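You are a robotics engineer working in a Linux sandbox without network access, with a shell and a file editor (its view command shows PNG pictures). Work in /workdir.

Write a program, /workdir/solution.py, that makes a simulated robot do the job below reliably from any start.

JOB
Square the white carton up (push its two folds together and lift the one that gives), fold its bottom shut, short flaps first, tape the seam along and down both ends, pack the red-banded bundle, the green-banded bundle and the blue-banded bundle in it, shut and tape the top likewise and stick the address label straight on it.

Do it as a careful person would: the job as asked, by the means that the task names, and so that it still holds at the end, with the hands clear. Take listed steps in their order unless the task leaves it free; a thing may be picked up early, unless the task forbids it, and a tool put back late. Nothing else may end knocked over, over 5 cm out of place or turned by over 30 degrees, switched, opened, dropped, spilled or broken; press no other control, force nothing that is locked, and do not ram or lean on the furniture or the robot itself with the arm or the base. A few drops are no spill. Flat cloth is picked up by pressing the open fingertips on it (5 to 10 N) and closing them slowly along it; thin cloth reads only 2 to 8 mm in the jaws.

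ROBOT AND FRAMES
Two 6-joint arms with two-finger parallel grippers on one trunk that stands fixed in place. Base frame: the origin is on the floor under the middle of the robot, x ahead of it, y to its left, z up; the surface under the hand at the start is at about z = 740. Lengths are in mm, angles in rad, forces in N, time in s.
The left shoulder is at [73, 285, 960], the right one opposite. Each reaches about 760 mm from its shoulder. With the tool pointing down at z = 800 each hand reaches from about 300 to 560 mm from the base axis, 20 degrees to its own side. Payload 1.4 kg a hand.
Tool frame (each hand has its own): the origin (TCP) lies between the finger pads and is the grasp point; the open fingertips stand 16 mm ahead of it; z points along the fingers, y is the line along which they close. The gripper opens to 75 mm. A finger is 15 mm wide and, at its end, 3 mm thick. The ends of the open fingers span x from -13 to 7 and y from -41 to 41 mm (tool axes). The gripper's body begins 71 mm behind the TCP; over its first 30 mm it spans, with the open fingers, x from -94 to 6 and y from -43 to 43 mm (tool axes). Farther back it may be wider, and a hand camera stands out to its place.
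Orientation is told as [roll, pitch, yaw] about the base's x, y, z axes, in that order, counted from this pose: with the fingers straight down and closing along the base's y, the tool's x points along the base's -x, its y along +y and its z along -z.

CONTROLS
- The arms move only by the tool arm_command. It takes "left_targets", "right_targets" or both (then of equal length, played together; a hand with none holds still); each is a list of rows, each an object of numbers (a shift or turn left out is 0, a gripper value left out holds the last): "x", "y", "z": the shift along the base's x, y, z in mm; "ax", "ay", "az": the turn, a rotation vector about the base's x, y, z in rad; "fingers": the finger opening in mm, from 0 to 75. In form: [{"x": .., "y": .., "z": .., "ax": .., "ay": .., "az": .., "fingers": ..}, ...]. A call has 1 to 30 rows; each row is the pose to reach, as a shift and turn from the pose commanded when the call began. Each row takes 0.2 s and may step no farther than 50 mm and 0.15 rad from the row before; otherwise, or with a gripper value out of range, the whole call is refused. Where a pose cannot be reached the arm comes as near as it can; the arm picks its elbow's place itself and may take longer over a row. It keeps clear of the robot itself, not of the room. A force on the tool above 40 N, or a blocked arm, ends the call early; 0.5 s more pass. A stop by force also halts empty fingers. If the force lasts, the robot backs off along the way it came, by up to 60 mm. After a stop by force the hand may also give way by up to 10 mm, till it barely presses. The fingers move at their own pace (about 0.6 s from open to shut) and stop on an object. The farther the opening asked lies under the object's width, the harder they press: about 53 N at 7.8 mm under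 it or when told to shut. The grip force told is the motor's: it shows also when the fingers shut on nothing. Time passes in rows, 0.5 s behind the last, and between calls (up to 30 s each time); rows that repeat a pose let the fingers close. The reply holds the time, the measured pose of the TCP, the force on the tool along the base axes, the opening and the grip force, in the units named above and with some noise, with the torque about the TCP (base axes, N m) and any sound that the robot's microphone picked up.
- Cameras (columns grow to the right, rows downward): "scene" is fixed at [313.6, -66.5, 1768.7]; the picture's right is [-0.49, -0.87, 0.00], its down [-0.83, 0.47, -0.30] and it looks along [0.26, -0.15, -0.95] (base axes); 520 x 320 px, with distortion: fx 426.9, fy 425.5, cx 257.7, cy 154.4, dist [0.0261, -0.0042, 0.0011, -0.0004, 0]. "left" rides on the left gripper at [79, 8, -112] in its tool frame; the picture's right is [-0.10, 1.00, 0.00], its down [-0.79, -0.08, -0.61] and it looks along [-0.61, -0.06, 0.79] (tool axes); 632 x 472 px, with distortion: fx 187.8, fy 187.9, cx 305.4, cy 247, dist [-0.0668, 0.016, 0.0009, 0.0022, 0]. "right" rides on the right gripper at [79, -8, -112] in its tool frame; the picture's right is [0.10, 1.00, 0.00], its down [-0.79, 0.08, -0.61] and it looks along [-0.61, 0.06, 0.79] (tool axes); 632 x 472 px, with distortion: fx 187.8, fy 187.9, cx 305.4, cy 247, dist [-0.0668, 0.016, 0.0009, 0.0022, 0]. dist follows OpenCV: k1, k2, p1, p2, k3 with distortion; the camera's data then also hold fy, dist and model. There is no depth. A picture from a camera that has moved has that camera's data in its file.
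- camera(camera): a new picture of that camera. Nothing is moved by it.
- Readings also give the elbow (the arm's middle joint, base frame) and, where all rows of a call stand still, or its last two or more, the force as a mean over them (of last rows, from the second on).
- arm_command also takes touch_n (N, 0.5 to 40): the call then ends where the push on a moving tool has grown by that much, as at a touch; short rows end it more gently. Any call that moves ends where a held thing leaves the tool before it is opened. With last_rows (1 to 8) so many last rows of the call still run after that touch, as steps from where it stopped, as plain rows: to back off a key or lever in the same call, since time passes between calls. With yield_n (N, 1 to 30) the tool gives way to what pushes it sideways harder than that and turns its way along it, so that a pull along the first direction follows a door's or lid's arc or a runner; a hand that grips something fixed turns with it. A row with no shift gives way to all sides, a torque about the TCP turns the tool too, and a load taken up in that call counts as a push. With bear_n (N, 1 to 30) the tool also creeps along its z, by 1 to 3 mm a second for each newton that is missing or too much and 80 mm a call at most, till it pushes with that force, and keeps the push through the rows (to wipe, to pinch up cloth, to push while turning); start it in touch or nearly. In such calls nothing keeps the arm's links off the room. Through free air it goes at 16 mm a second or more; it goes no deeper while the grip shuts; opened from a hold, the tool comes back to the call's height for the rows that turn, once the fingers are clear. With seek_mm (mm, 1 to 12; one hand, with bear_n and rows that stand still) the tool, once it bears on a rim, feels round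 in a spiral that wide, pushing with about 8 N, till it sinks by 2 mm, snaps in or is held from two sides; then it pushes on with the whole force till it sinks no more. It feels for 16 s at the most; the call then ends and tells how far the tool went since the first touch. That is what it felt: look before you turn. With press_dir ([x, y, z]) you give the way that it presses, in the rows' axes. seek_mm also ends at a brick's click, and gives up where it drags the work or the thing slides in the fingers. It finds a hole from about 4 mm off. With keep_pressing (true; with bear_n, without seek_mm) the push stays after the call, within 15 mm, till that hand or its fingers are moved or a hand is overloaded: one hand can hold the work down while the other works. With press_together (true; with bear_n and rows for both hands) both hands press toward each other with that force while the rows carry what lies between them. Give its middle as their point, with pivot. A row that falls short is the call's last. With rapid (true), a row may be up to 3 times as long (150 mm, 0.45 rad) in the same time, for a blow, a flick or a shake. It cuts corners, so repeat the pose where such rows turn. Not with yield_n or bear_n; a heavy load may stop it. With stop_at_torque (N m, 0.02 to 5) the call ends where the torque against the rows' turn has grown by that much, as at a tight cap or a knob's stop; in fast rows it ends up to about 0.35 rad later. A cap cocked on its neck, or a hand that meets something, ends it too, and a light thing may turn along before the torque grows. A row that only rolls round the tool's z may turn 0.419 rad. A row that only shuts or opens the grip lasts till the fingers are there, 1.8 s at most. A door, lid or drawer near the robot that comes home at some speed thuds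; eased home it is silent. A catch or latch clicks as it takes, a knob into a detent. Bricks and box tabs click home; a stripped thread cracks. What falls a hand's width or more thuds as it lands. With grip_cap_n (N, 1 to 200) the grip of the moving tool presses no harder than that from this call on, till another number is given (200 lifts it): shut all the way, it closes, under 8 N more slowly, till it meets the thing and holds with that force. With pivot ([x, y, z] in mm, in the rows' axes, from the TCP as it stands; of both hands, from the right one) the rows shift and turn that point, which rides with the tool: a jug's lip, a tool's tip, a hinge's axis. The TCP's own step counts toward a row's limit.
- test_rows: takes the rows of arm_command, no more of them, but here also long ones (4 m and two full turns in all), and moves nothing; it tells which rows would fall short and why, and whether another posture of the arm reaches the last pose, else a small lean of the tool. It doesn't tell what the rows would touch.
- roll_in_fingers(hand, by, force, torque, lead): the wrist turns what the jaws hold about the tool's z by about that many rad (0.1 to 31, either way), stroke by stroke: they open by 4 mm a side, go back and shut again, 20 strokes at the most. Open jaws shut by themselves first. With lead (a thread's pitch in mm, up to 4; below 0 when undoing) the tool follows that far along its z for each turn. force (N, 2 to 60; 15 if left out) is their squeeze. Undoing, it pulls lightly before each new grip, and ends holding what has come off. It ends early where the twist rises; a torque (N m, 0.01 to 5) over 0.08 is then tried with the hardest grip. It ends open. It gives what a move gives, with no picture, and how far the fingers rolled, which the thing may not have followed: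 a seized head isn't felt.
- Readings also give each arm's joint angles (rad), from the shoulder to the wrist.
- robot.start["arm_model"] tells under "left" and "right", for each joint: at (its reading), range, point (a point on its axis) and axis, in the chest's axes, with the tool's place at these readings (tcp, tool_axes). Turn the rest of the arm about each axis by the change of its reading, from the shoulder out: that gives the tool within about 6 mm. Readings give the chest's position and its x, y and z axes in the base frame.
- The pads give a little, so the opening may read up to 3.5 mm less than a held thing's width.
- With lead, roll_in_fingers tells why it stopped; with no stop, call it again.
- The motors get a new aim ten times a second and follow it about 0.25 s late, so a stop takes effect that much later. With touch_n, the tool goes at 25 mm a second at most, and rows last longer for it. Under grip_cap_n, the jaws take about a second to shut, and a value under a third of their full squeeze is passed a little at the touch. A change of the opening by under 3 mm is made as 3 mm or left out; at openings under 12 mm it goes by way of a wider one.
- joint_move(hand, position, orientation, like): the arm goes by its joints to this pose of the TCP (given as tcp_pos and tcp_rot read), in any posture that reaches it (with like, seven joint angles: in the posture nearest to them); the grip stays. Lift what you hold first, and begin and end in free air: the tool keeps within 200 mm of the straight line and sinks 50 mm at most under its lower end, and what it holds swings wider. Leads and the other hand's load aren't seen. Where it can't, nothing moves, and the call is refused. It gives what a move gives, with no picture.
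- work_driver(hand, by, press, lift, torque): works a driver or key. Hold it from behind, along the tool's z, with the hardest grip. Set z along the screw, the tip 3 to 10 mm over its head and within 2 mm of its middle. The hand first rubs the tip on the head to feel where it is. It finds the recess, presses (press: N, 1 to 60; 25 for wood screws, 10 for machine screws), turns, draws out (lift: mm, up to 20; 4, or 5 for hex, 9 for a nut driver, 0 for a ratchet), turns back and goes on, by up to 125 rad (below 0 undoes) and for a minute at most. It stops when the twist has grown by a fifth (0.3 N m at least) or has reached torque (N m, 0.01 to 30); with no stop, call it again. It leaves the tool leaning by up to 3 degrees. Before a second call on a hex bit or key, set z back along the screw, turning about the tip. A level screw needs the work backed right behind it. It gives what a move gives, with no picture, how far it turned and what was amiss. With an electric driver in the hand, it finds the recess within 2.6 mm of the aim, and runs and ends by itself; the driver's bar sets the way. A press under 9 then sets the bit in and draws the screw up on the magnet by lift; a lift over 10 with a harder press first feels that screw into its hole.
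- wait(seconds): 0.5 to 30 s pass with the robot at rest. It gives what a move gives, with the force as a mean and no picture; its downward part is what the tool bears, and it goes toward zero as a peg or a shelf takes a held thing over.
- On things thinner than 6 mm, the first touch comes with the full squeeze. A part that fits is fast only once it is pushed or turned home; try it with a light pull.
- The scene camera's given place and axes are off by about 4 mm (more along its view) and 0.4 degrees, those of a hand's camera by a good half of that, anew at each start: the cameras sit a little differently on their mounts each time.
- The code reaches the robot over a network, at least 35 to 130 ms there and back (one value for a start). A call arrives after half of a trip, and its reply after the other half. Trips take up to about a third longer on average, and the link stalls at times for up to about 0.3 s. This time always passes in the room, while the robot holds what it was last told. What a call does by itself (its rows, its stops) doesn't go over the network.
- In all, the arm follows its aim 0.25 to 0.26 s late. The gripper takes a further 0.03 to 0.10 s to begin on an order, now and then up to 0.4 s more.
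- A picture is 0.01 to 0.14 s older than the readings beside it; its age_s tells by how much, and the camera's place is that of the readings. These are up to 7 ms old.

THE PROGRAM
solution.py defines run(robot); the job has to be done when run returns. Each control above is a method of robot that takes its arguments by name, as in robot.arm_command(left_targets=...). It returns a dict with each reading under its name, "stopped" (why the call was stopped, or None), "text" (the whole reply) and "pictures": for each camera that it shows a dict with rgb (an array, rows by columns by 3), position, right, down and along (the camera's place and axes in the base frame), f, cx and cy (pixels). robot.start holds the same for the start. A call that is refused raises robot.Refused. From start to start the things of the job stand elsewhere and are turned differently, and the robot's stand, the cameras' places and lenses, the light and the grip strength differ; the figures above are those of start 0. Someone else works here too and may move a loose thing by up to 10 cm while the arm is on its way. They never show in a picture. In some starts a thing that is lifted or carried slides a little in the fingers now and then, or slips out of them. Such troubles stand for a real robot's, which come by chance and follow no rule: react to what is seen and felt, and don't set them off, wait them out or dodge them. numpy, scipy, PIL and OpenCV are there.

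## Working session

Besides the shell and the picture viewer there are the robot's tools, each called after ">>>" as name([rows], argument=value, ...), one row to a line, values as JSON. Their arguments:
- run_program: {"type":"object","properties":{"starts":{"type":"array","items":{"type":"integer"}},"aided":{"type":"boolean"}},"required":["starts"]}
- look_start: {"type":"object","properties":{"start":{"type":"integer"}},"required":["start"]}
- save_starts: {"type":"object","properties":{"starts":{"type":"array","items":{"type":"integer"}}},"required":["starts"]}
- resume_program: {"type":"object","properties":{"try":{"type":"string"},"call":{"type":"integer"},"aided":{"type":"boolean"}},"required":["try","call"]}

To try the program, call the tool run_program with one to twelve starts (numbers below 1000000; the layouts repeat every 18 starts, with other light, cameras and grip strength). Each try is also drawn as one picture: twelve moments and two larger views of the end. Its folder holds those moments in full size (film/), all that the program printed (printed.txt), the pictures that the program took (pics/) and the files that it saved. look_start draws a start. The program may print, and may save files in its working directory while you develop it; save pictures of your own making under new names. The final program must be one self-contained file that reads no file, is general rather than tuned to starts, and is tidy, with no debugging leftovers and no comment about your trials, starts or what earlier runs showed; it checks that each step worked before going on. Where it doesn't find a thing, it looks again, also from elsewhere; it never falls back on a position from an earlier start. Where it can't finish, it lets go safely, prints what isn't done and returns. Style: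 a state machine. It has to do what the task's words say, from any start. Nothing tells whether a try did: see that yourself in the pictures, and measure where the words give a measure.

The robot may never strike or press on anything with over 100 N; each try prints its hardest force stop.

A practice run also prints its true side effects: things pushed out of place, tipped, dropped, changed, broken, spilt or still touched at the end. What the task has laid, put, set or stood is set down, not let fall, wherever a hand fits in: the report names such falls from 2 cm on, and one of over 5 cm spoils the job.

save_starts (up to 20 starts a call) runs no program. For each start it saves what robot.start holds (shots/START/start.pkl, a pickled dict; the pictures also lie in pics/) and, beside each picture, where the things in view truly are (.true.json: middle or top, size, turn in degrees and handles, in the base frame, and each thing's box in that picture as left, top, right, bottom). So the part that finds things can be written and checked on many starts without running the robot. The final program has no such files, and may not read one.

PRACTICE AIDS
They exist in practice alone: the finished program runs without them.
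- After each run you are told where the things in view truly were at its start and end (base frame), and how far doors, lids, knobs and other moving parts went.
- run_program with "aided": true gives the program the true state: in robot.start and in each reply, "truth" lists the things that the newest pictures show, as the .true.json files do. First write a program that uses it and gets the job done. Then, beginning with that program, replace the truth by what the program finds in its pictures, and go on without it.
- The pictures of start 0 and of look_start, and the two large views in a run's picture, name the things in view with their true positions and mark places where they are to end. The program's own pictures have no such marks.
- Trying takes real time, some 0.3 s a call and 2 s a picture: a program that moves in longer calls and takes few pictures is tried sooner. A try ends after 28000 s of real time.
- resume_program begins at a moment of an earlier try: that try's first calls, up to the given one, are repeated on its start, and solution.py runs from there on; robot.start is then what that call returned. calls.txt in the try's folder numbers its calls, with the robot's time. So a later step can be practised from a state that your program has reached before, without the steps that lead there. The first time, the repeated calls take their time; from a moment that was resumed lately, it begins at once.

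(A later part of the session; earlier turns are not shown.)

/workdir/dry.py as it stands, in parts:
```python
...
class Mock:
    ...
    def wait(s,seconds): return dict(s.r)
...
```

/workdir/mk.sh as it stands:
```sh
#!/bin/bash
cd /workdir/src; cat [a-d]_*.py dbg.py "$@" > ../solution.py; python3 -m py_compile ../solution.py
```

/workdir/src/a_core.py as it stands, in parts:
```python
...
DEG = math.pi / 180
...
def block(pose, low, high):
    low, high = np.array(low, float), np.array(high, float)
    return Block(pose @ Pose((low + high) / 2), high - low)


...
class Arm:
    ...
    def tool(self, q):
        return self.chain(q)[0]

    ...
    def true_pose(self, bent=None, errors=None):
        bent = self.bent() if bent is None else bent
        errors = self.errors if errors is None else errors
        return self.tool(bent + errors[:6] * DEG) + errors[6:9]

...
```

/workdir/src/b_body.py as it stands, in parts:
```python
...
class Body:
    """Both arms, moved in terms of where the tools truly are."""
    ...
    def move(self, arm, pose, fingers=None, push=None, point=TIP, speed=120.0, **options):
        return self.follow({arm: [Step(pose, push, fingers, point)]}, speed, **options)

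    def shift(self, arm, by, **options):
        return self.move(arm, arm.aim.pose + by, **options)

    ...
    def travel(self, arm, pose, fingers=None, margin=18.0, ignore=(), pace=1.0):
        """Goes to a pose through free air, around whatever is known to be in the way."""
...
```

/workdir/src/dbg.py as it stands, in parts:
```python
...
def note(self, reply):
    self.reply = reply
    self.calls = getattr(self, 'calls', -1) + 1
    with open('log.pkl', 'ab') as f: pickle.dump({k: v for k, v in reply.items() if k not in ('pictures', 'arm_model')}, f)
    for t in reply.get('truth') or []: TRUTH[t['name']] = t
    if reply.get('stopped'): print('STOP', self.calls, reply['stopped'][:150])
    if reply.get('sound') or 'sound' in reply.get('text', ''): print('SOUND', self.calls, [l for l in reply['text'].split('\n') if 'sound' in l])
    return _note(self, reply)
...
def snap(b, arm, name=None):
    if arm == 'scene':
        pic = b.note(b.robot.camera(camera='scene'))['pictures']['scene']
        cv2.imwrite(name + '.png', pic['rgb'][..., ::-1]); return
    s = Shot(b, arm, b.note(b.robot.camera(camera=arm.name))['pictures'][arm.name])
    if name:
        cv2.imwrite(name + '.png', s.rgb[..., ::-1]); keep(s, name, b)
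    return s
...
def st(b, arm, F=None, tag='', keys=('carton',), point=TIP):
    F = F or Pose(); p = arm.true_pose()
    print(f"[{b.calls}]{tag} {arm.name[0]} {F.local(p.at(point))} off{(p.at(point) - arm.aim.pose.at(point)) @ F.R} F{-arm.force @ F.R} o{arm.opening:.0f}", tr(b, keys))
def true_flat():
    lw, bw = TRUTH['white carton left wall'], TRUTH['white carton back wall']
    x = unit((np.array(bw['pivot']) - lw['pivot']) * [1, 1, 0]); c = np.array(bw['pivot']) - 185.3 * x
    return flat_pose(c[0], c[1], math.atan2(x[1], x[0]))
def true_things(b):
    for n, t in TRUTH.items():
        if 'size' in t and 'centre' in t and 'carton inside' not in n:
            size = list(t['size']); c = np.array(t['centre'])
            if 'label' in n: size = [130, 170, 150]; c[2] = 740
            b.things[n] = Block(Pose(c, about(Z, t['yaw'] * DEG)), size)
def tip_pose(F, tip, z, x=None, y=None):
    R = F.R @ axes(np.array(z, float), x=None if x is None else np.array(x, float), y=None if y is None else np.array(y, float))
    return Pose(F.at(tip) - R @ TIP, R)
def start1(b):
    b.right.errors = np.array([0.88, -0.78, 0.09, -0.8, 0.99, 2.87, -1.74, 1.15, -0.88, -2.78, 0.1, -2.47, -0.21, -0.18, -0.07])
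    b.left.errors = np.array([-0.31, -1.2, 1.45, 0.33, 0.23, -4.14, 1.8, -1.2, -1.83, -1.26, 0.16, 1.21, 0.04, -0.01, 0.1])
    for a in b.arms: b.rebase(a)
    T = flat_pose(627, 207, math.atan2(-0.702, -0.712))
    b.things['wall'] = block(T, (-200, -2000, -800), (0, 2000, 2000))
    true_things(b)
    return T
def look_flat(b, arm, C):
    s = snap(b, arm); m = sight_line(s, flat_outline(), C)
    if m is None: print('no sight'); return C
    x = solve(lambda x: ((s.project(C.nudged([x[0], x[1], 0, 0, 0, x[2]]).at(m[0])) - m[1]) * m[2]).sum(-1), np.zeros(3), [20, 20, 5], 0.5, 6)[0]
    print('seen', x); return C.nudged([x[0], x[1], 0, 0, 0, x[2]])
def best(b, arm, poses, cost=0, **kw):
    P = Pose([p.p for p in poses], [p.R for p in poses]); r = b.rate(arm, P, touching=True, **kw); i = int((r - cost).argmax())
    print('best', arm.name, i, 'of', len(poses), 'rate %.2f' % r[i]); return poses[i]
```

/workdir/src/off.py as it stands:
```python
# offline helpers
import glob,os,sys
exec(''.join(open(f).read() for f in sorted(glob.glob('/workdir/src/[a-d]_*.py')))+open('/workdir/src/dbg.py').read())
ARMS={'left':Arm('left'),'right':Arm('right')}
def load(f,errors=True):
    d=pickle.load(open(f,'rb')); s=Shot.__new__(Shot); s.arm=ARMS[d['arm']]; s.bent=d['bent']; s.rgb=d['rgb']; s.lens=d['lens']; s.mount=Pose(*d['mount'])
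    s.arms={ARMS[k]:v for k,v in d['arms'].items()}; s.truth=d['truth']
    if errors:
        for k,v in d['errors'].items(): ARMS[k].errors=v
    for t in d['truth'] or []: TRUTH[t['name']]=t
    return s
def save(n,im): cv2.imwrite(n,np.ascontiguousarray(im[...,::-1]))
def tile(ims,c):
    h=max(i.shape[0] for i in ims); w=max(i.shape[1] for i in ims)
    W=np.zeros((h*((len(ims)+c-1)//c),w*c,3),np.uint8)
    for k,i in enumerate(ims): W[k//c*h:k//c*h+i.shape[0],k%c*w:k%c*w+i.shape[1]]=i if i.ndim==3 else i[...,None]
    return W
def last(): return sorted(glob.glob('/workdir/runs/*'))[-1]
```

```bash
cd /workdir; cat > src/e11.py <<'E'
def run(robot):
    b = Body(robot); T = start1(b); L, R = b.left, b.right
    b.travel(L, L.tool([0.5, 0.2, 1.6, 0.9, 1.57, 0])); snap(b, L)
    C = true_flat(); true_things(b); x, y = C.R[:, 0], C.R[:, 1]
    b.things['carton'] = block(C, (-185, -127, 0), (185, 127, 12))
    A = np.arange(0, 6.28, 0.3)
    PR = best(b, R, [tip_pose(C, (10, 25, 11), (-.15, 0, -1), y=(math.cos(a), math.sin(a), 0)) for a in A], np.abs(np.sin(A)), opening=0, ignore=('carton',))
    b.travel(R, PR + 40 * Z, 0); b.move(R, PR, speed=50); b.move(R, PR, push=-5 * Z, speed=50); st(b, R, C, 'press')
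    b.move(R, PR, push=-5 * Z + 2.5 * y, speed=50); st(b, R, C, 'shear')
    b.move(R, PR + 66 * y, push=-5 * Z + 2.5 * y, speed=50); st(b, R, C, 'drag')
    b.move(R, R.true_pose(), push=-7 * Z, speed=50); st(b, R, C, 'hold')
    C = true_flat(); x, y = C.R[:, 0], C.R[:, 1]; b.things['carton'] = block(C, (-185, -127, 0), (185, 127, 12))
    t = math.tan(30 * DEG)
    PL = best(b, L, [tip_pose(C, (58, -125, 2.6), (0, 1, -t), y=sg * Z) for sg in (1, -1)], opening=0, ignore=('carton',))
    b.travel(L, PL + -20 * y + 40 * Z, 0); C2 = look_flat(b, L, C); snap(b, L, 'l0')
    b.move(L, PL + -10 * y + 3 * Z, speed=50); b.move(L, PL + -10 * y, push=-1.2 * Z, speed=30); st(b, L, C, 'down'); snap(b, L, 'l1')
    b.move(L, PL, push=-1.2 * Z + 2.5 * y, speed=20); st(b, L, C, 'in'); snap(b, L, 'l2')
    for dy, dz in ((2, 6), (12, 12), (32, 16)):
        b.move(L, PL + dy * y + dz * Z, push=1.5 * y + 0.7 * Z, speed=20); st(b, L, C, 'up'); snap(b, L, f'l3{dz:02d}')
    b.move(L, PL + 34 * y + 12 * Z + -50 * x, push=1.0 * y + 0.7 * Z - 0.7 * x, speed=30); st(b, L, C, 'side')
    b.move(L, PL + 34 * y + 3 * Z + -50 * x, push=-8 * Z + y, speed=40); st(b, L, C, 'pin'); snap(b, L, 'l4')
    b.move(R, R.aim.pose + 50 * Z)
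    C = true_flat(); x = C.R[:, 0]; t = math.tan(35 * DEG)
    PR = best(b, R, [tip_pose(C, (186, -25, 1.7), (-t, l, -1), y=sg * X) for sg in (1, -1) for l in (0, -.15)], opening=0, ignore=('carton',))
    b.travel(R, PR + 10 * x + 40 * Z, 0); b.move(R, PR + 7 * x + 2 * Z, speed=50); b.move(R, PR + 7 * x + -3 * Z, speed=20); st(b, R, C)
    b.move(R, PR + -2 * Z, push=-3 * x, speed=20); st(b, R, C); snap(b, R, 'r0')
    for th in (4, 8, 15, 25, 40, 60, 75, 90):
        a = th * DEG; d = x * math.cos(a) + Z * math.sin(a); n = Z * math.cos(a) - x * math.sin(a)
        b.move(R, PR + 151 * (d - x) + -min(th, 40) / 4 * Z, push=-3 * d * max(0, 1 - th / 60) + 1.5 * n, speed=40); st(b, R, C, th)
        if th in (15, 60, 90): snap(b, L, f'l5{th}'); snap(b, R, f'r{th}')
    for k in range(3):
        b.shift(R, 25 * x, speed=40); st(b, R, C, 'back')
    b.note(robot.wait(seconds=10)); st(b, R, C, 'wait'); print(' ' * 2500)
E
./mk.sh e11.py; python3 dry.py 013 0 | grep -v '^\[' | cut -c1-200; cat > p2.sh <<'E'
#!/bin/bash
d=$(ls -d /workdir/runs/* | tail -1); sed 's/ C:\[[^]]*\] yaw [-0-9.]* tilt 0//; s/ [A-Z][bt]=-\?0\b//g; s/ RW=[^ ]*//; s/\[ */[/g; s/  */ /g' $d/printed.txt | cut -c1-${1:-200}
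E
chmod +x p2.sh
```

```text
best right 10 of 21 rate 1.00
best left 1 of 2 rate -1.15
no sight
best right 3 of 4 rate 0.71
                                                                                                                                                                                                        
```

```bash
cd /workdir; ls; wc -l src/*.py dbg.py off.py dry.py; cat src/a_core.py
```

```text
__pycache__
an
dev
dry.py
kin0.py
mk.sh
p2.sh
pics
pr.sh
runs
shots
show.py
solution.py
src
start0
v
  254 src/a_core.py
  223 src/b_body.py
  168 src/c_see.py
   68 src/dbg.py
   11 src/e10.py
   33 src/e11.py
   34 src/e7.py
   21 src/e8.py
   27 src/e9.py
   18 src/off.py
   45 dry.py
  902 total
import math

import cv2
import numpy as np
from scipy.ndimage import map_coordinates
from scipy.spatial.transform import Rotation

X, Y, Z = np.eye(3)
TABLE = 740.0
DEG = math.pi / 180


class Failed(Exception):
    """A step could not be done."""


# ---------------------------------------------------------------- geometry

def norm(v):
    return np.linalg.norm(v, axis=-1)


def unit(v):
    v = np.asarray(v, float)
    return v / norm(v)[..., None]


def turn(v):
    """Rotation matrix of a rotation vector (or of an array of them)."""
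    return Rotation.from_rotvec(np.asarray(v, float)).as_matrix()


def turn_of(R):
    return Rotation.from_matrix(R).as_rotvec()


def about(axis, angle):
    """Rotation matrices about one unit axis."""
    K = np.array([[0, -axis[2], axis[1]], [axis[2], 0, -axis[0]], [-axis[1], axis[0], 0]], float)
    angle = np.asarray(angle, float)[..., None, None]
    return np.eye(3) + np.sin(angle) * K + (1 - np.cos(angle)) * (K @ K)


def wrap(angle):
    return (angle + math.pi) % (2 * math.pi) - math.pi


def axes(z, x=None, y=None):
    """Rotation matrix with this z axis and, as nearly as can be, this x or y axis."""
    z = unit(z)
    if x is None:
        x = np.cross(y, z)
    x = unit(x - z * np.dot(x, z))
    return np.column_stack([x, np.cross(z, x), z])


class Pose:
    """A rigid placement; p and R may carry leading array dimensions."""

    def __init__(self, p=(0, 0, 0), R=np.eye(3)):
        self.p, self.R = np.array(p, float), np.array(R, float)

    def __matmul__(self, other):
        return Pose(self.p + (self.R @ other.p[..., None])[..., 0], self.R @ other.R)

    def __add__(self, shift):
        return Pose(self.p + shift, self.R)

    def __getitem__(self, index):
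        return Pose(self.p[index], self.R[index])

    def inverse(self):
        back = np.swapaxes(self.R, -1, -2)
        return Pose(-(back @ self.p[..., None])[..., 0], back)

    def at(self, points):
        """Points of this frame in the outer frame."""
        points = np.asarray(points, float)
        if points.ndim == 1:
            return self.R @ points + self.p
        return points @ np.swapaxes(self.R, -1, -2) + self.p[..., None, :]

    def local(self, points):
        return (np.asarray(points, float) - self.p) @ self.R

    def nudged(self, change):
        """Shifted by change[:3] and turned by change[3:] (degrees), both in its own axes."""
        return self @ Pose(change[:3], turn(np.asarray(change[3:6]) * DEG))

    def toward(self, other, part):
        return Pose(self.p + part * (other.p - self.p), turn(part * turn_of(other.R @ self.R.T)) @ self.R)

    def gap(self, other):
        return norm(other.p - self.p), norm(turn_of(other.R @ self.R.T))


def flat_pose(x, y, yaw, z=TABLE):
    return Pose([x, y, z], about(Z, yaw))


def yaw_of(pose):
    return math.atan2(pose.R[1, 0], pose.R[0, 0])


class Block:
    """An oriented box that the arms keep clear of."""

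    def __init__(self, pose, size):
        self.pose, self.half = pose, np.asarray(size, float) / 2

    def distance(self, points):
        d = np.abs(self.pose.local(points)) - self.half
        return norm(np.maximum(d, 0)) + np.minimum(d.max(-1), 0)


def block(pose, low, high):
    low, high = np.array(low, float), np.array(high, float)
    return Block(pose @ Pose((low + high) / 2), high - low)


def solve(residual, x, prior, scale, rounds=5):
    """Robust least squares. prior holds the spread allowed to each unknown around its first value."""
    x = np.array(x, float)
    first, prior = x.copy(), np.asarray(prior, float)
    for k in range(rounds):
        r = residual(x)
        if k % 3 == 0:
            J = np.array([(residual(x + 0.01 * e) - r) / 0.01 for e in np.eye(len(x))]).T
        width = scale * max(1.0, 2.0 ** (rounds - 3 - k))
        weight = 1 / (width ** 2 + r ** 2)
        H = J.T @ (J * weight[:, None]) + np.diag(prior ** -2.0)
        x -= np.linalg.solve(H, J.T @ (weight * r) + (x - first) / prior ** 2)
    return x, np.sqrt(np.diag(np.linalg.inv(H)))


# ---------------------------------------------------------------- arm model

LOW = np.array([-2.583, -1.536, 0.035, -1.536, 0.035, -2.059])
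HIGH = np.array([3.019, 2.059, 3.054, 1.536, 3.107, 2.059])
STIFFNESS = np.array([80, 80, 80, 10, 10, 10.0])               # N m per rad, of the joint servos
FLEX = np.array([0.08, 0.08, 0.03, 0.35, 0.35, 0.35]) * DEG    # rad per N m, unseen by the encoders
PLAY = np.array([0, 0, 0, 0.13, 0.13, 0]) * DEG
UPPER_ARM, FOREARM, ELBOW_BEND = 264.0, math.hypot(245, 60), math.atan2(60, 245)
WRIST_TO_TOOL = np.array([44.0, 0, 166.3])
TIP = np.array([0, 0, 16.0])
READ_UPRIGHT = np.diag([-1.0, 1.0, -1.0])


def hand_balls(opening):
    """The gripper and its camera as balls (x, y, z, radius) in the tool frame."""
    balls = []
    for side in (1, -1):
        for z, xs, r in ((14, (-6, 4), 2), (5, (-13, -4, 4), 3), (-7, (-22, -9, 3), 4.5), (-21, (-32, -15, 1), 7),
                         (-37, (-46, -24, -2), 10), (-58, (-80, -55, -30, -5), 14)):
            balls += [(x, side * (opening / 2 + r), z, r) for x in xs]
        balls += [(x, side * 26, -86, 19) for x in (-77, -44, -11)]
    balls += [(x, 0, -86, 19) for x in (-77, -11)] + [(-44, 0, z, 35) for z in (-120, -155, -190)]
    balls += [(10, 0, -125, 14), (40, 0, -125, 14), (82, -9, -120, 24), (82, 9, -120, 24)]
    return np.array(balls, float)


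class Arm:
    """One arm: its kinematics, what was last read from it, and how far these readings are off."""

    def __init__(self, name):
        self.name, self.side = name, 1 if name == 'left' else -1
        self.base = np.array([60.0, 300.0 * self.side, 960.0])
        self.tool_axes = np.array([[1.0, 0, 0], [0, 0, -self.side], [0, self.side, 0]])
        self.errors = np.zeros(15)      # joint zeros (deg), base shift (mm), camera mount (mm, deg)
        self.load = np.zeros((0, 4))    # what the hand holds, as balls in the tool frame
        self.fingers = 75.0
        self.trim = np.zeros(6)
        self.q = self.read = self.sent = self.aim = self.force = self.opening = self.squeeze = None

    def chain(self, q):
        """Tool pose, joint places and joint axes for joint angles (or an array of them)."""
        q = np.asarray(q, float)
        R0 = about(Z, -self.side * q[..., 0])
        R1, R2, R3 = (R0 @ about(Y, q[..., 1:k].sum(-1)) for k in (2, 3, 4))
        R4 = R3 @ about(-self.side * X, q[..., 4])
        R = R4 @ about(Y, q[..., 5]) @ self.tool_axes
        shoulder = self.base + 20 * R0[..., 0]
        elbow = shoulder + UPPER_ARM * R1[..., 2]
        wrist = elbow + R2 @ np.array([-60.0, 0, 245])
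        cross = wrist + 74 * R3[..., 2]
        places = np.stack([shoulder - 20 * R0[..., 0], shoulder, elbow, wrist, cross, cross], -2)
        ways = np.stack([-self.side * R0[..., 2], R0[..., 1], R0[..., 1], R0[..., 1],
                         -self.side * R3[..., 0], R4[..., 1]], -2)
        return Pose(cross + R @ WRIST_TO_TOOL, R), places, ways

    def tool(self, q):
        return self.chain(q)[0]

    def joints(self, pose):
        """Joint angles for a tool pose (or an array of them), and their least room to a limit."""
        d = pose.p - pose.R @ WRIST_TO_TOOL - self.base
        heading = np.arctan2(d[..., 1], d[..., 0])
        R = about(Z, -heading) @ pose.R
        q4 = np.arccos(np.clip(-self.side * R[..., 1, 2], -1, 1))
        pitch = np.arctan2(R[..., 0, 2], R[..., 2, 2])
        roll = about(-self.side * X, -q4) @ about(Y, -pitch) @ R @ self.tool_axes.T
        out = np.hypot(d[..., 0], d[..., 1]) - 20 - 74 * np.sin(pitch)
        up = d[..., 2] - 74 * np.cos(pitch)
        c = (out ** 2 + up ** 2 - UPPER_ARM ** 2 - FOREARM ** 2) / (2 * UPPER_ARM * FOREARM)
        bend = np.arccos(np.clip(c, -1, 1))
        q1 = np.arctan2(out, up) - np.arctan2(FOREARM * np.sin(bend), UPPER_ARM + FOREARM * np.cos(bend))
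        q2 = bend + ELBOW_BEND
        q = np.stack([-self.side * heading, q1, q2, wrap(pitch - q1 - q2), q4,
                      np.arctan2(roll[..., 0, 2], roll[..., 0, 0])], -1)
        room = np.minimum(np.minimum(q - LOW, HIGH - q).min(-1), bend - 0.25 - 3 * np.maximum(c - 1, 0))
        return q, room

    def torques(self, q, force, point, moment=(0, 0, 0)):
        """Joint torques (N m) that a force at a point of the tool and a moment (N mm) give."""
        tool, places, ways = self.chain(q)
        return (ways * (np.cross(tool.at(point) - places, force) + moment)).sum(-1) / 1000

    def sag(self, q, outside=0.0):
        """How far the links bend beyond the encoders, under their weight and outside torques."""
        tool, places, ways = self.chain(q)
        masses = ((1.24, (places[1] + places[2]) / 2), (0.85, (places[2] + places[3]) / 2),
                  (0.46, 0.3 * places[3] + 0.7 * places[4]), (0.35, tool.at([-44, 0, -160])),
                  (0.6, tool.at([-35, 0, -90])))
        torque = np.zeros(6) + outside
        for k, (mass, centre) in enumerate(masses):
            torque[:k + 2] += (ways * np.cross(centre - places, -9.81e-3 * mass * Z)).sum(-1)[:k + 2]
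        return FLEX * torque + PLAY * np.tanh(torque / 0.05)

    def bent(self):
        """The joints as read, with the bending that the present load gives."""
        strain = self.q - self.joints(self.sent)[0]
        strain -= np.clip(strain, -0.7 * DEG, 0.7 * DEG)
        return self.q + self.sag(self.q, strain * STIFFNESS)

    def true_pose(self, bent=None, errors=None):
        bent = self.bent() if bent is None else bent
        errors = self.errors if errors is None else errors
        return self.tool(bent + errors[:6] * DEG) + errors[6:9]

    def reach(self, pose):
        """The readings at which the tool truly stands at this pose, and their room to the limits."""
        q, room = self.joints(pose + -self.errors[6:9])
        q = q - self.errors[:6] * DEG
        return q, np.minimum(room, np.minimum(q - LOW, HIGH - q).min(-1))

    def balls(self, q, opening=None, load=None):
        """Centres and radii of balls that fill the arm and its load, for readings q."""
        tool, places, _ = self.chain(np.asarray(q) + self.errors[:6] * DEG)
        hand = np.vstack([hand_balls(self.fingers if opening is None else opening),
                          self.load if load is None else load])
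        links = [places[..., a, :] * (1 - t) + places[..., a + 1, :] * t
                 for a, t in ((1, 0.45), (1, 0.7), (1, 1), (2, 0.25), (2, 0.5), (2, 0.75), (2, 1), (3, 0.6))]
        centres = np.concatenate([np.stack(links, -2), tool.at(hand[:, :3])], -2) + self.errors[6:9]
        return centres, np.r_[42, 42, 52, 48, 44, 40, 42, 40, hand[:, 3]]wc: dbg.py: No such file or directory
wc: off.py: No such file or directory
```

```bash
cd /workdir; cat src/b_body.py; cat dbg.py; cat src/e11.py
```

```text
# ---------------------------------------------------------------- moving

SHELF = block(Pose(), (-130, -390, 835), (145, 390, 900))
ROW_MM, ROW_RAD = 46.0, 0.135
NEAR_TIP = np.clip(20 + 0.3 * hand_balls(0)[:, 2], 0, None)     # room that the fingers need not keep at work


class Step:
    """Where the tool is to be, the force that it is to exert at a point of it, and the opening."""

    def __init__(self, pose, push=None, fingers=None, point=TIP, moment=(0, 0, 0)):
        self.pose, self.push, self.fingers, self.point, self.moment = pose, push, fingers, point, moment


class Body:
    """Both arms, moved in terms of where the tools truly are."""

    def __init__(self, robot):
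        self.robot = robot
        self.left, self.right = Arm('left'), Arm('right')
        self.arms = (self.left, self.right)
        self.things = {'shelf': SHELF}
        self.random = np.random.default_rng(1)
        self.note(robot.start)
        for arm in self.arms:
            arm.fingers = min(arm.opening, 75.0)
            self.rebase(arm)

    def other(self, arm):
        return self.right if arm is self.left else self.left

    def note(self, reply):
        for arm in self.arms:
            if arm.name + '_tcp_pos' in reply:
                R = Rotation.from_euler('xyz', reply[arm.name + '_tcp_rot']).as_matrix() @ READ_UPRIGHT
                arm.read = Pose(reply[arm.name + '_tcp_pos'], R)
                arm.q = arm.joints(arm.read)[0]
                arm.force = np.array(reply[arm.name + '_contact_force'], float)
                arm.opening, arm.squeeze = reply[arm.name + '_opening'], reply[arm.name + '_grasp_force']
        return reply

    def rebase(self, arm):
        """Takes the pose as read for the commanded one, as the robot does after a stop."""
        arm.sent, arm.trim = arm.read, np.zeros(6)
        arm.aim = Step(arm.true_pose())

    def command(self, arm, step):
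        """The joint command that brings about a step."""
        q, room = arm.reach(step.pose)
        if room < -0.03:
            raise Failed(f'the {arm.name} arm cannot reach {np.round(step.pose.p)}')
        torque = np.zeros(6) if step.push is None else arm.torques(q, step.push, step.point, step.moment)
        return q - arm.sag(q, -torque) + torque / STIFFNESS + arm.trim

    def play(self, paths, **options):
        """Sends rows of (joint command, opening), 30 to a call. Gives the reason of a stop, or None."""
        count = max(len(path) for path in paths.values())
        for first in range(0, count, 30):
            targets, last = {}, {}
            for arm, path in paths.items():
                rows = []
                for k in range(first, min(count, first + 30)):
                    q, fingers = path[min(k, len(path) - 1)]
                    last[arm] = pose = arm.tool(np.clip(q, LOW, HIGH))
                    values = np.r_[pose.p - arm.sent.p, turn_of(pose.R @ arm.sent.R.T)]
                    rows.append(dict(zip(('x', 'y', 'z', 'ax', 'ay', 'az'), map(float, values))))
                    if fingers is not None:
                        rows[-1]['fingers'] = arm.fingers = float(fingers)
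                targets[arm.name + '_targets'] = rows
            reply = self.note(self.robot.arm_command(**targets, **options))
            for arm in paths:
                arm.sent = last[arm]
                if reply['stopped']:
                    self.rebase(arm)
            if reply['stopped']:
                return reply['stopped']
        return None

    def follow(self, steps, speed=120.0, **options):
        """Takes one or both tools along straight lines through their steps, in time with each other."""
        paths = {arm: [] for arm in steps}
        before = {arm: (arm.aim.pose, arm.joints(arm.sent)[0]) for arm in steps}
        for k in range(max(map(len, steps.values()))):
            legs, count = {}, 1
            for arm, own in steps.items():
                step = own[min(k, len(own) - 1)]
                (start, q0), q1 = before[arm], self.command(arm, step)
                legs[arm] = (start, step, q0 - arm.reach(start)[0], q1 - arm.reach(step.pose)[0])
                for mm, rad in (start.gap(step.pose), arm.tool(q0).gap(arm.tool(q1))):
                    count = max(count, math.ceil(max(mm, 200 * rad) / min(0.2 * speed, 40)),
                                math.ceil(rad / 0.12))
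                before[arm] = (step.pose, q1)
            for arm, (start, step, extra0, extra1) in legs.items():
                for part in np.arange(1, count + 1) / count:
                    q = arm.reach(start.toward(step.pose, part))[0]
                    paths[arm].append((q + extra0 + part * (extra1 - extra0), step.fingers))
        for arm, own in steps.items():
            arm.aim = own[-1]
        return self.play(paths, **options)

    def move(self, arm, pose, fingers=None, push=None, point=TIP, speed=120.0, **options):
        return self.follow({arm: [Step(pose, push, fingers, point)]}, speed, **options)

    def shift(self, arm, by, **options):
        return self.move(arm, arm.aim.pose + by, **options)

    def grip(self, arm, fingers, **options):
        """Opens or shuts the fingers where they are, and gives the opening reached."""
        self.play({arm: [(arm.joints(arm.sent)[0], fingers)] * 2}, **options)
        return arm.opening

    def settle(self, arm, within=0.8, tries=3):
        """Works off what joint friction leaves between the aim and the tool, in free air."""
        for _ in range(tries):
            now = arm.true_pose()
            if norm(now.at(TIP) - arm.aim.pose.at(TIP)) < within:
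                break
            arm.trim = np.clip(arm.trim + arm.reach(arm.aim.pose)[0] - arm.reach(now)[0], -0.04, 0.04)
            self.follow({arm: [arm.aim]})

    # ------------------------------------------------------------ finding a way

    def clearance(self, arm, q, opening=None, load=None, ignore=(), other_q=None, touching=False):
        """The least distance of the arm at readings q from the table, the things and the other arm."""
        centres, radii = arm.balls(q, opening, load)
        if touching:
            radii[8:8 + len(NEAR_TIP)] -= NEAR_TIP
        least = (centres[..., 2] - radii).min(-1) - TABLE
        for name, thing in self.things.items():
            if not name.startswith(tuple(ignore)):
                part = slice(3, None) if thing is SHELF else slice(None)
                least = np.minimum(least, (thing.distance(centres[..., part, :]) - radii[part]).min(-1))
        if 'arm' not in ignore:
            other = self.other(arm)
            spots, sizes = other.balls(other.q if other_q is None else other_q)
            d = (centres ** 2).sum(-1)[..., None] + (spots ** 2).sum(-1) - 2 * centres @ spots.T
            least = np.minimum(least, (np.sqrt(np.maximum(d, 0)) - sizes - radii[:, None]).min((-1, -2)) - 12)
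        own = norm(centres[..., 8:, None, :] - centres[..., None, :5, :]) - radii[8:, None] - radii[:5]
        return np.minimum(least, own.min((-1, -2)) + 20)

    def rate(self, arm, poses, **options):
        """Scores an array of poses by their room to the joint limits and to things; below 0 is unfit."""
        q, room = arm.reach(poses)
        score = np.minimum(room / 0.15, 1)
        fit = room > 0
        if fit.any():
            parts = np.array_split(q[fit], fit.sum() // 300 + 1)
            free = np.concatenate([self.clearance(arm, part, **options) for part in parts])
            score[fit] = np.minimum(score[fit], free / 20)
        return score

    def way(self, arm, goal, margin, ignore):
        """Corners of a free path in joint space from the arm's aim to the goal."""
        start = arm.reach(arm.aim.pose)[0]
        ends = np.array([start, goal])
        at_ends = np.minimum(self.clearance(arm, ends, ignore=ignore) - 1, margin)
        lever = np.array([550, 550, 420, 260, 190, 120])

        def free(a, b):
            q = np.linspace(a, b, int(np.abs(b - a) @ lever / 14) + 2)
            away = norm((q[:, None] - ends) * lever)
            need = np.minimum(margin, (at_ends + 0.12 * away).min(-1))
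            return all((self.clearance(arm, q[k::4], ignore=ignore) >= need[k::4]).all()
                       for k in range(min(4, len(q))))

        if free(start, goal):
            return [start, goal]
        trees = [[(start, None)], [(goal, None)]]
        for k in range(1500):
            spread = 0.25 + k / 500
            target = np.clip(start + self.random.random() * (goal - start) + self.random.normal(0, spread, 6),
                             LOW + 0.05, HIGH - 0.05)
            joined = []
            for tree in (trees if k % 2 else trees[::-1]):
                near = int(norm((np.array([node[0] for node in tree]) - target) * lever).argmin())
                if not joined:
                    target = tree[near][0] + (target - tree[near][0]) * min(
                        1.0, 160 / norm((target - tree[near][0]) * lever))
                if not free(tree[near][0], target):
                    break
                tree.append((target, near))
                joined.append(tree)
            if len(joined) == 2:
                halves = []
                for tree in trees:
                    index, half = len(tree) - 1, []
                    while index is not None:
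                        half.append(tree[index][0])
                        index = tree[index][1]
                    halves.append(half)
                path = halves[0][::-1] + halves[1][1:]
                for _ in range(40):
                    i, j = sorted(self.random.integers(0, len(path) - 1, 2))
                    a, b = (path[n] + self.random.random() * (path[n + 1] - path[n]) for n in (i, j))
                    if i < j and free(a, b):
                        path[i + 1:j + 1] = [a, b]
                return path
        raise Failed(f'no free way for the {arm.name} arm')

    def travel(self, arm, pose, fingers=None, margin=18.0, ignore=(), pace=1.0):
        """Goes to a pose through free air, around whatever is known to be in the way."""
        goal, room = arm.reach(pose)
        if room < -0.01:
            raise Failed(f'the {arm.name} arm cannot reach {np.round(pose.p)}')
        corners = self.way(arm, goal, margin, ignore)
        dense = np.vstack([np.linspace(a, b, int(np.abs(b - a).max() / 0.004) + 2)
                           for a, b in zip(corners, corners[1:])])
        tools = arm.tool(dense)
        angles = norm(turn_of(tools.R[1:] @ np.swapaxes(tools.R[:-1], -1, -2)))
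        rows = np.r_[0, np.cumsum(np.maximum(norm(np.diff(tools.p, axis=0)) / ROW_MM, angles / ROW_RAD))] / pace
        marks = np.linspace(0, rows[-1], math.ceil(rows[-1]) + 1)
        marks = np.r_[marks[min(1, len(marks) - 1)] / 2, marks[1:-1], max(rows[-1] - 0.2, 0), rows[-1]]
        arm.trim, arm.aim = np.zeros(6), Step(pose)
        path = [dense[min(np.searchsorted(rows, mark), len(dense) - 1)] for mark in np.sort(marks)]
        stopped = self.play({arm: [(q - arm.sag(q), fingers) for q in path]})
        mm, rad = arm.read.gap(arm.sent)
        if not stopped and (mm > 20 or rad > 0.08):
            print('SHORT', self.reply['text'][-600:])
            self.rebase(arm)
            return 'fell short'
        return stopped
def run(robot):
    b = Body(robot); T = start1(b); L, R = b.left, b.right
    b.travel(L, L.tool([0.5, 0.2, 1.6, 0.9, 1.57, 0])); snap(b, L)
    C = true_flat(); true_things(b); x, y = C.R[:, 0], C.R[:, 1]
    b.things['carton'] = block(C, (-185, -127, 0), (185, 127, 12))
    A = np.arange(0, 6.28, 0.3)
    PR = best(b, R, [tip_pose(C, (10, 25, 11), (-.15, 0, -1), y=(math.cos(a), math.sin(a), 0)) for a in A], np.abs(np.sin(A)), opening=0, ignore=('carton',))
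    b.travel(R, PR + 40 * Z, 0); b.move(R, PR, speed=50); b.move(R, PR, push=-5 * Z, speed=50); st(b, R, C, 'press')
    b.move(R, PR, push=-5 * Z + 2.5 * y, speed=50); st(b, R, C, 'shear')
    b.move(R, PR + 66 * y, push=-5 * Z + 2.5 * y, speed=50); st(b, R, C, 'drag')
    b.move(R, R.true_pose(), push=-7 * Z, speed=50); st(b, R, C, 'hold')
    C = true_flat(); x, y = C.R[:, 0], C.R[:, 1]; b.things['carton'] = block(C, (-185, -127, 0), (185, 127, 12))
    t = math.tan(30 * DEG)
    PL = best(b, L, [tip_pose(C, (58, -125, 2.6), (0, 1, -t), y=sg * Z) for sg in (1, -1)], opening=0, ignore=('carton',))
    b.travel(L, PL + -20 * y + 40 * Z, 0); C2 = look_flat(b, L, C); snap(b, L, 'l0')
    b.move(L, PL + -10 * y + 3 * Z, speed=50); b.move(L, PL + -10 * y, push=-1.2 * Z, speed=30); st(b, L, C, 'down'); snap(b, L, 'l1')
    b.move(L, PL, push=-1.2 * Z + 2.5 * y, speed=20); st(b, L, C, 'in'); snap(b, L, 'l2')
    for dy, dz in ((2, 6), (12, 12), (32, 16)):
        b.move(L, PL + dy * y + dz * Z, push=1.5 * y + 0.7 * Z, speed=20); st(b, L, C, 'up'); snap(b, L, f'l3{dz:02d}')
    b.move(L, PL + 34 * y + 12 * Z + -50 * x, push=1.0 * y + 0.7 * Z - 0.7 * x, speed=30); st(b, L, C, 'side')
    b.move(L, PL + 34 * y + 3 * Z + -50 * x, push=-8 * Z + y, speed=40); st(b, L, C, 'pin'); snap(b, L, 'l4')
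    b.move(R, R.aim.pose + 50 * Z)
    C = true_flat(); x = C.R[:, 0]; t = math.tan(35 * DEG)
    PR = best(b, R, [tip_pose(C, (186, -25, 1.7), (-t, l, -1), y=sg * X) for sg in (1, -1) for l in (0, -.15)], opening=0, ignore=('carton',))
    b.travel(R, PR + 10 * x + 40 * Z, 0); b.move(R, PR + 7 * x + 2 * Z, speed=50); b.move(R, PR + 7 * x + -3 * Z, speed=20); st(b, R, C)
    b.move(R, PR + -2 * Z, push=-3 * x, speed=20); st(b, R, C); snap(b, R, 'r0')
    for th in (4, 8, 15, 25, 40, 60, 75, 90):
        a = th * DEG; d = x * math.cos(a) + Z * math.sin(a); n = Z * math.cos(a) - x * math.sin(a)
        b.move(R, PR + 151 * (d - x) + -min(th, 40) / 4 * Z, push=-3 * d * max(0, 1 - th / 60) + 1.5 * n, speed=40); st(b, R, C, th)
        if th in (15, 60, 90): snap(b, L, f'l5{th}'); snap(b, R, f'r{th}')
    for k in range(3):
        b.shift(R, 25 * x, speed=40); st(b, R, C, 'back')
    b.note(robot.wait(seconds=10)); st(b, R, C, 'wait'); print(' ' * 2500)cat: dbg.py: No such file or directory
```

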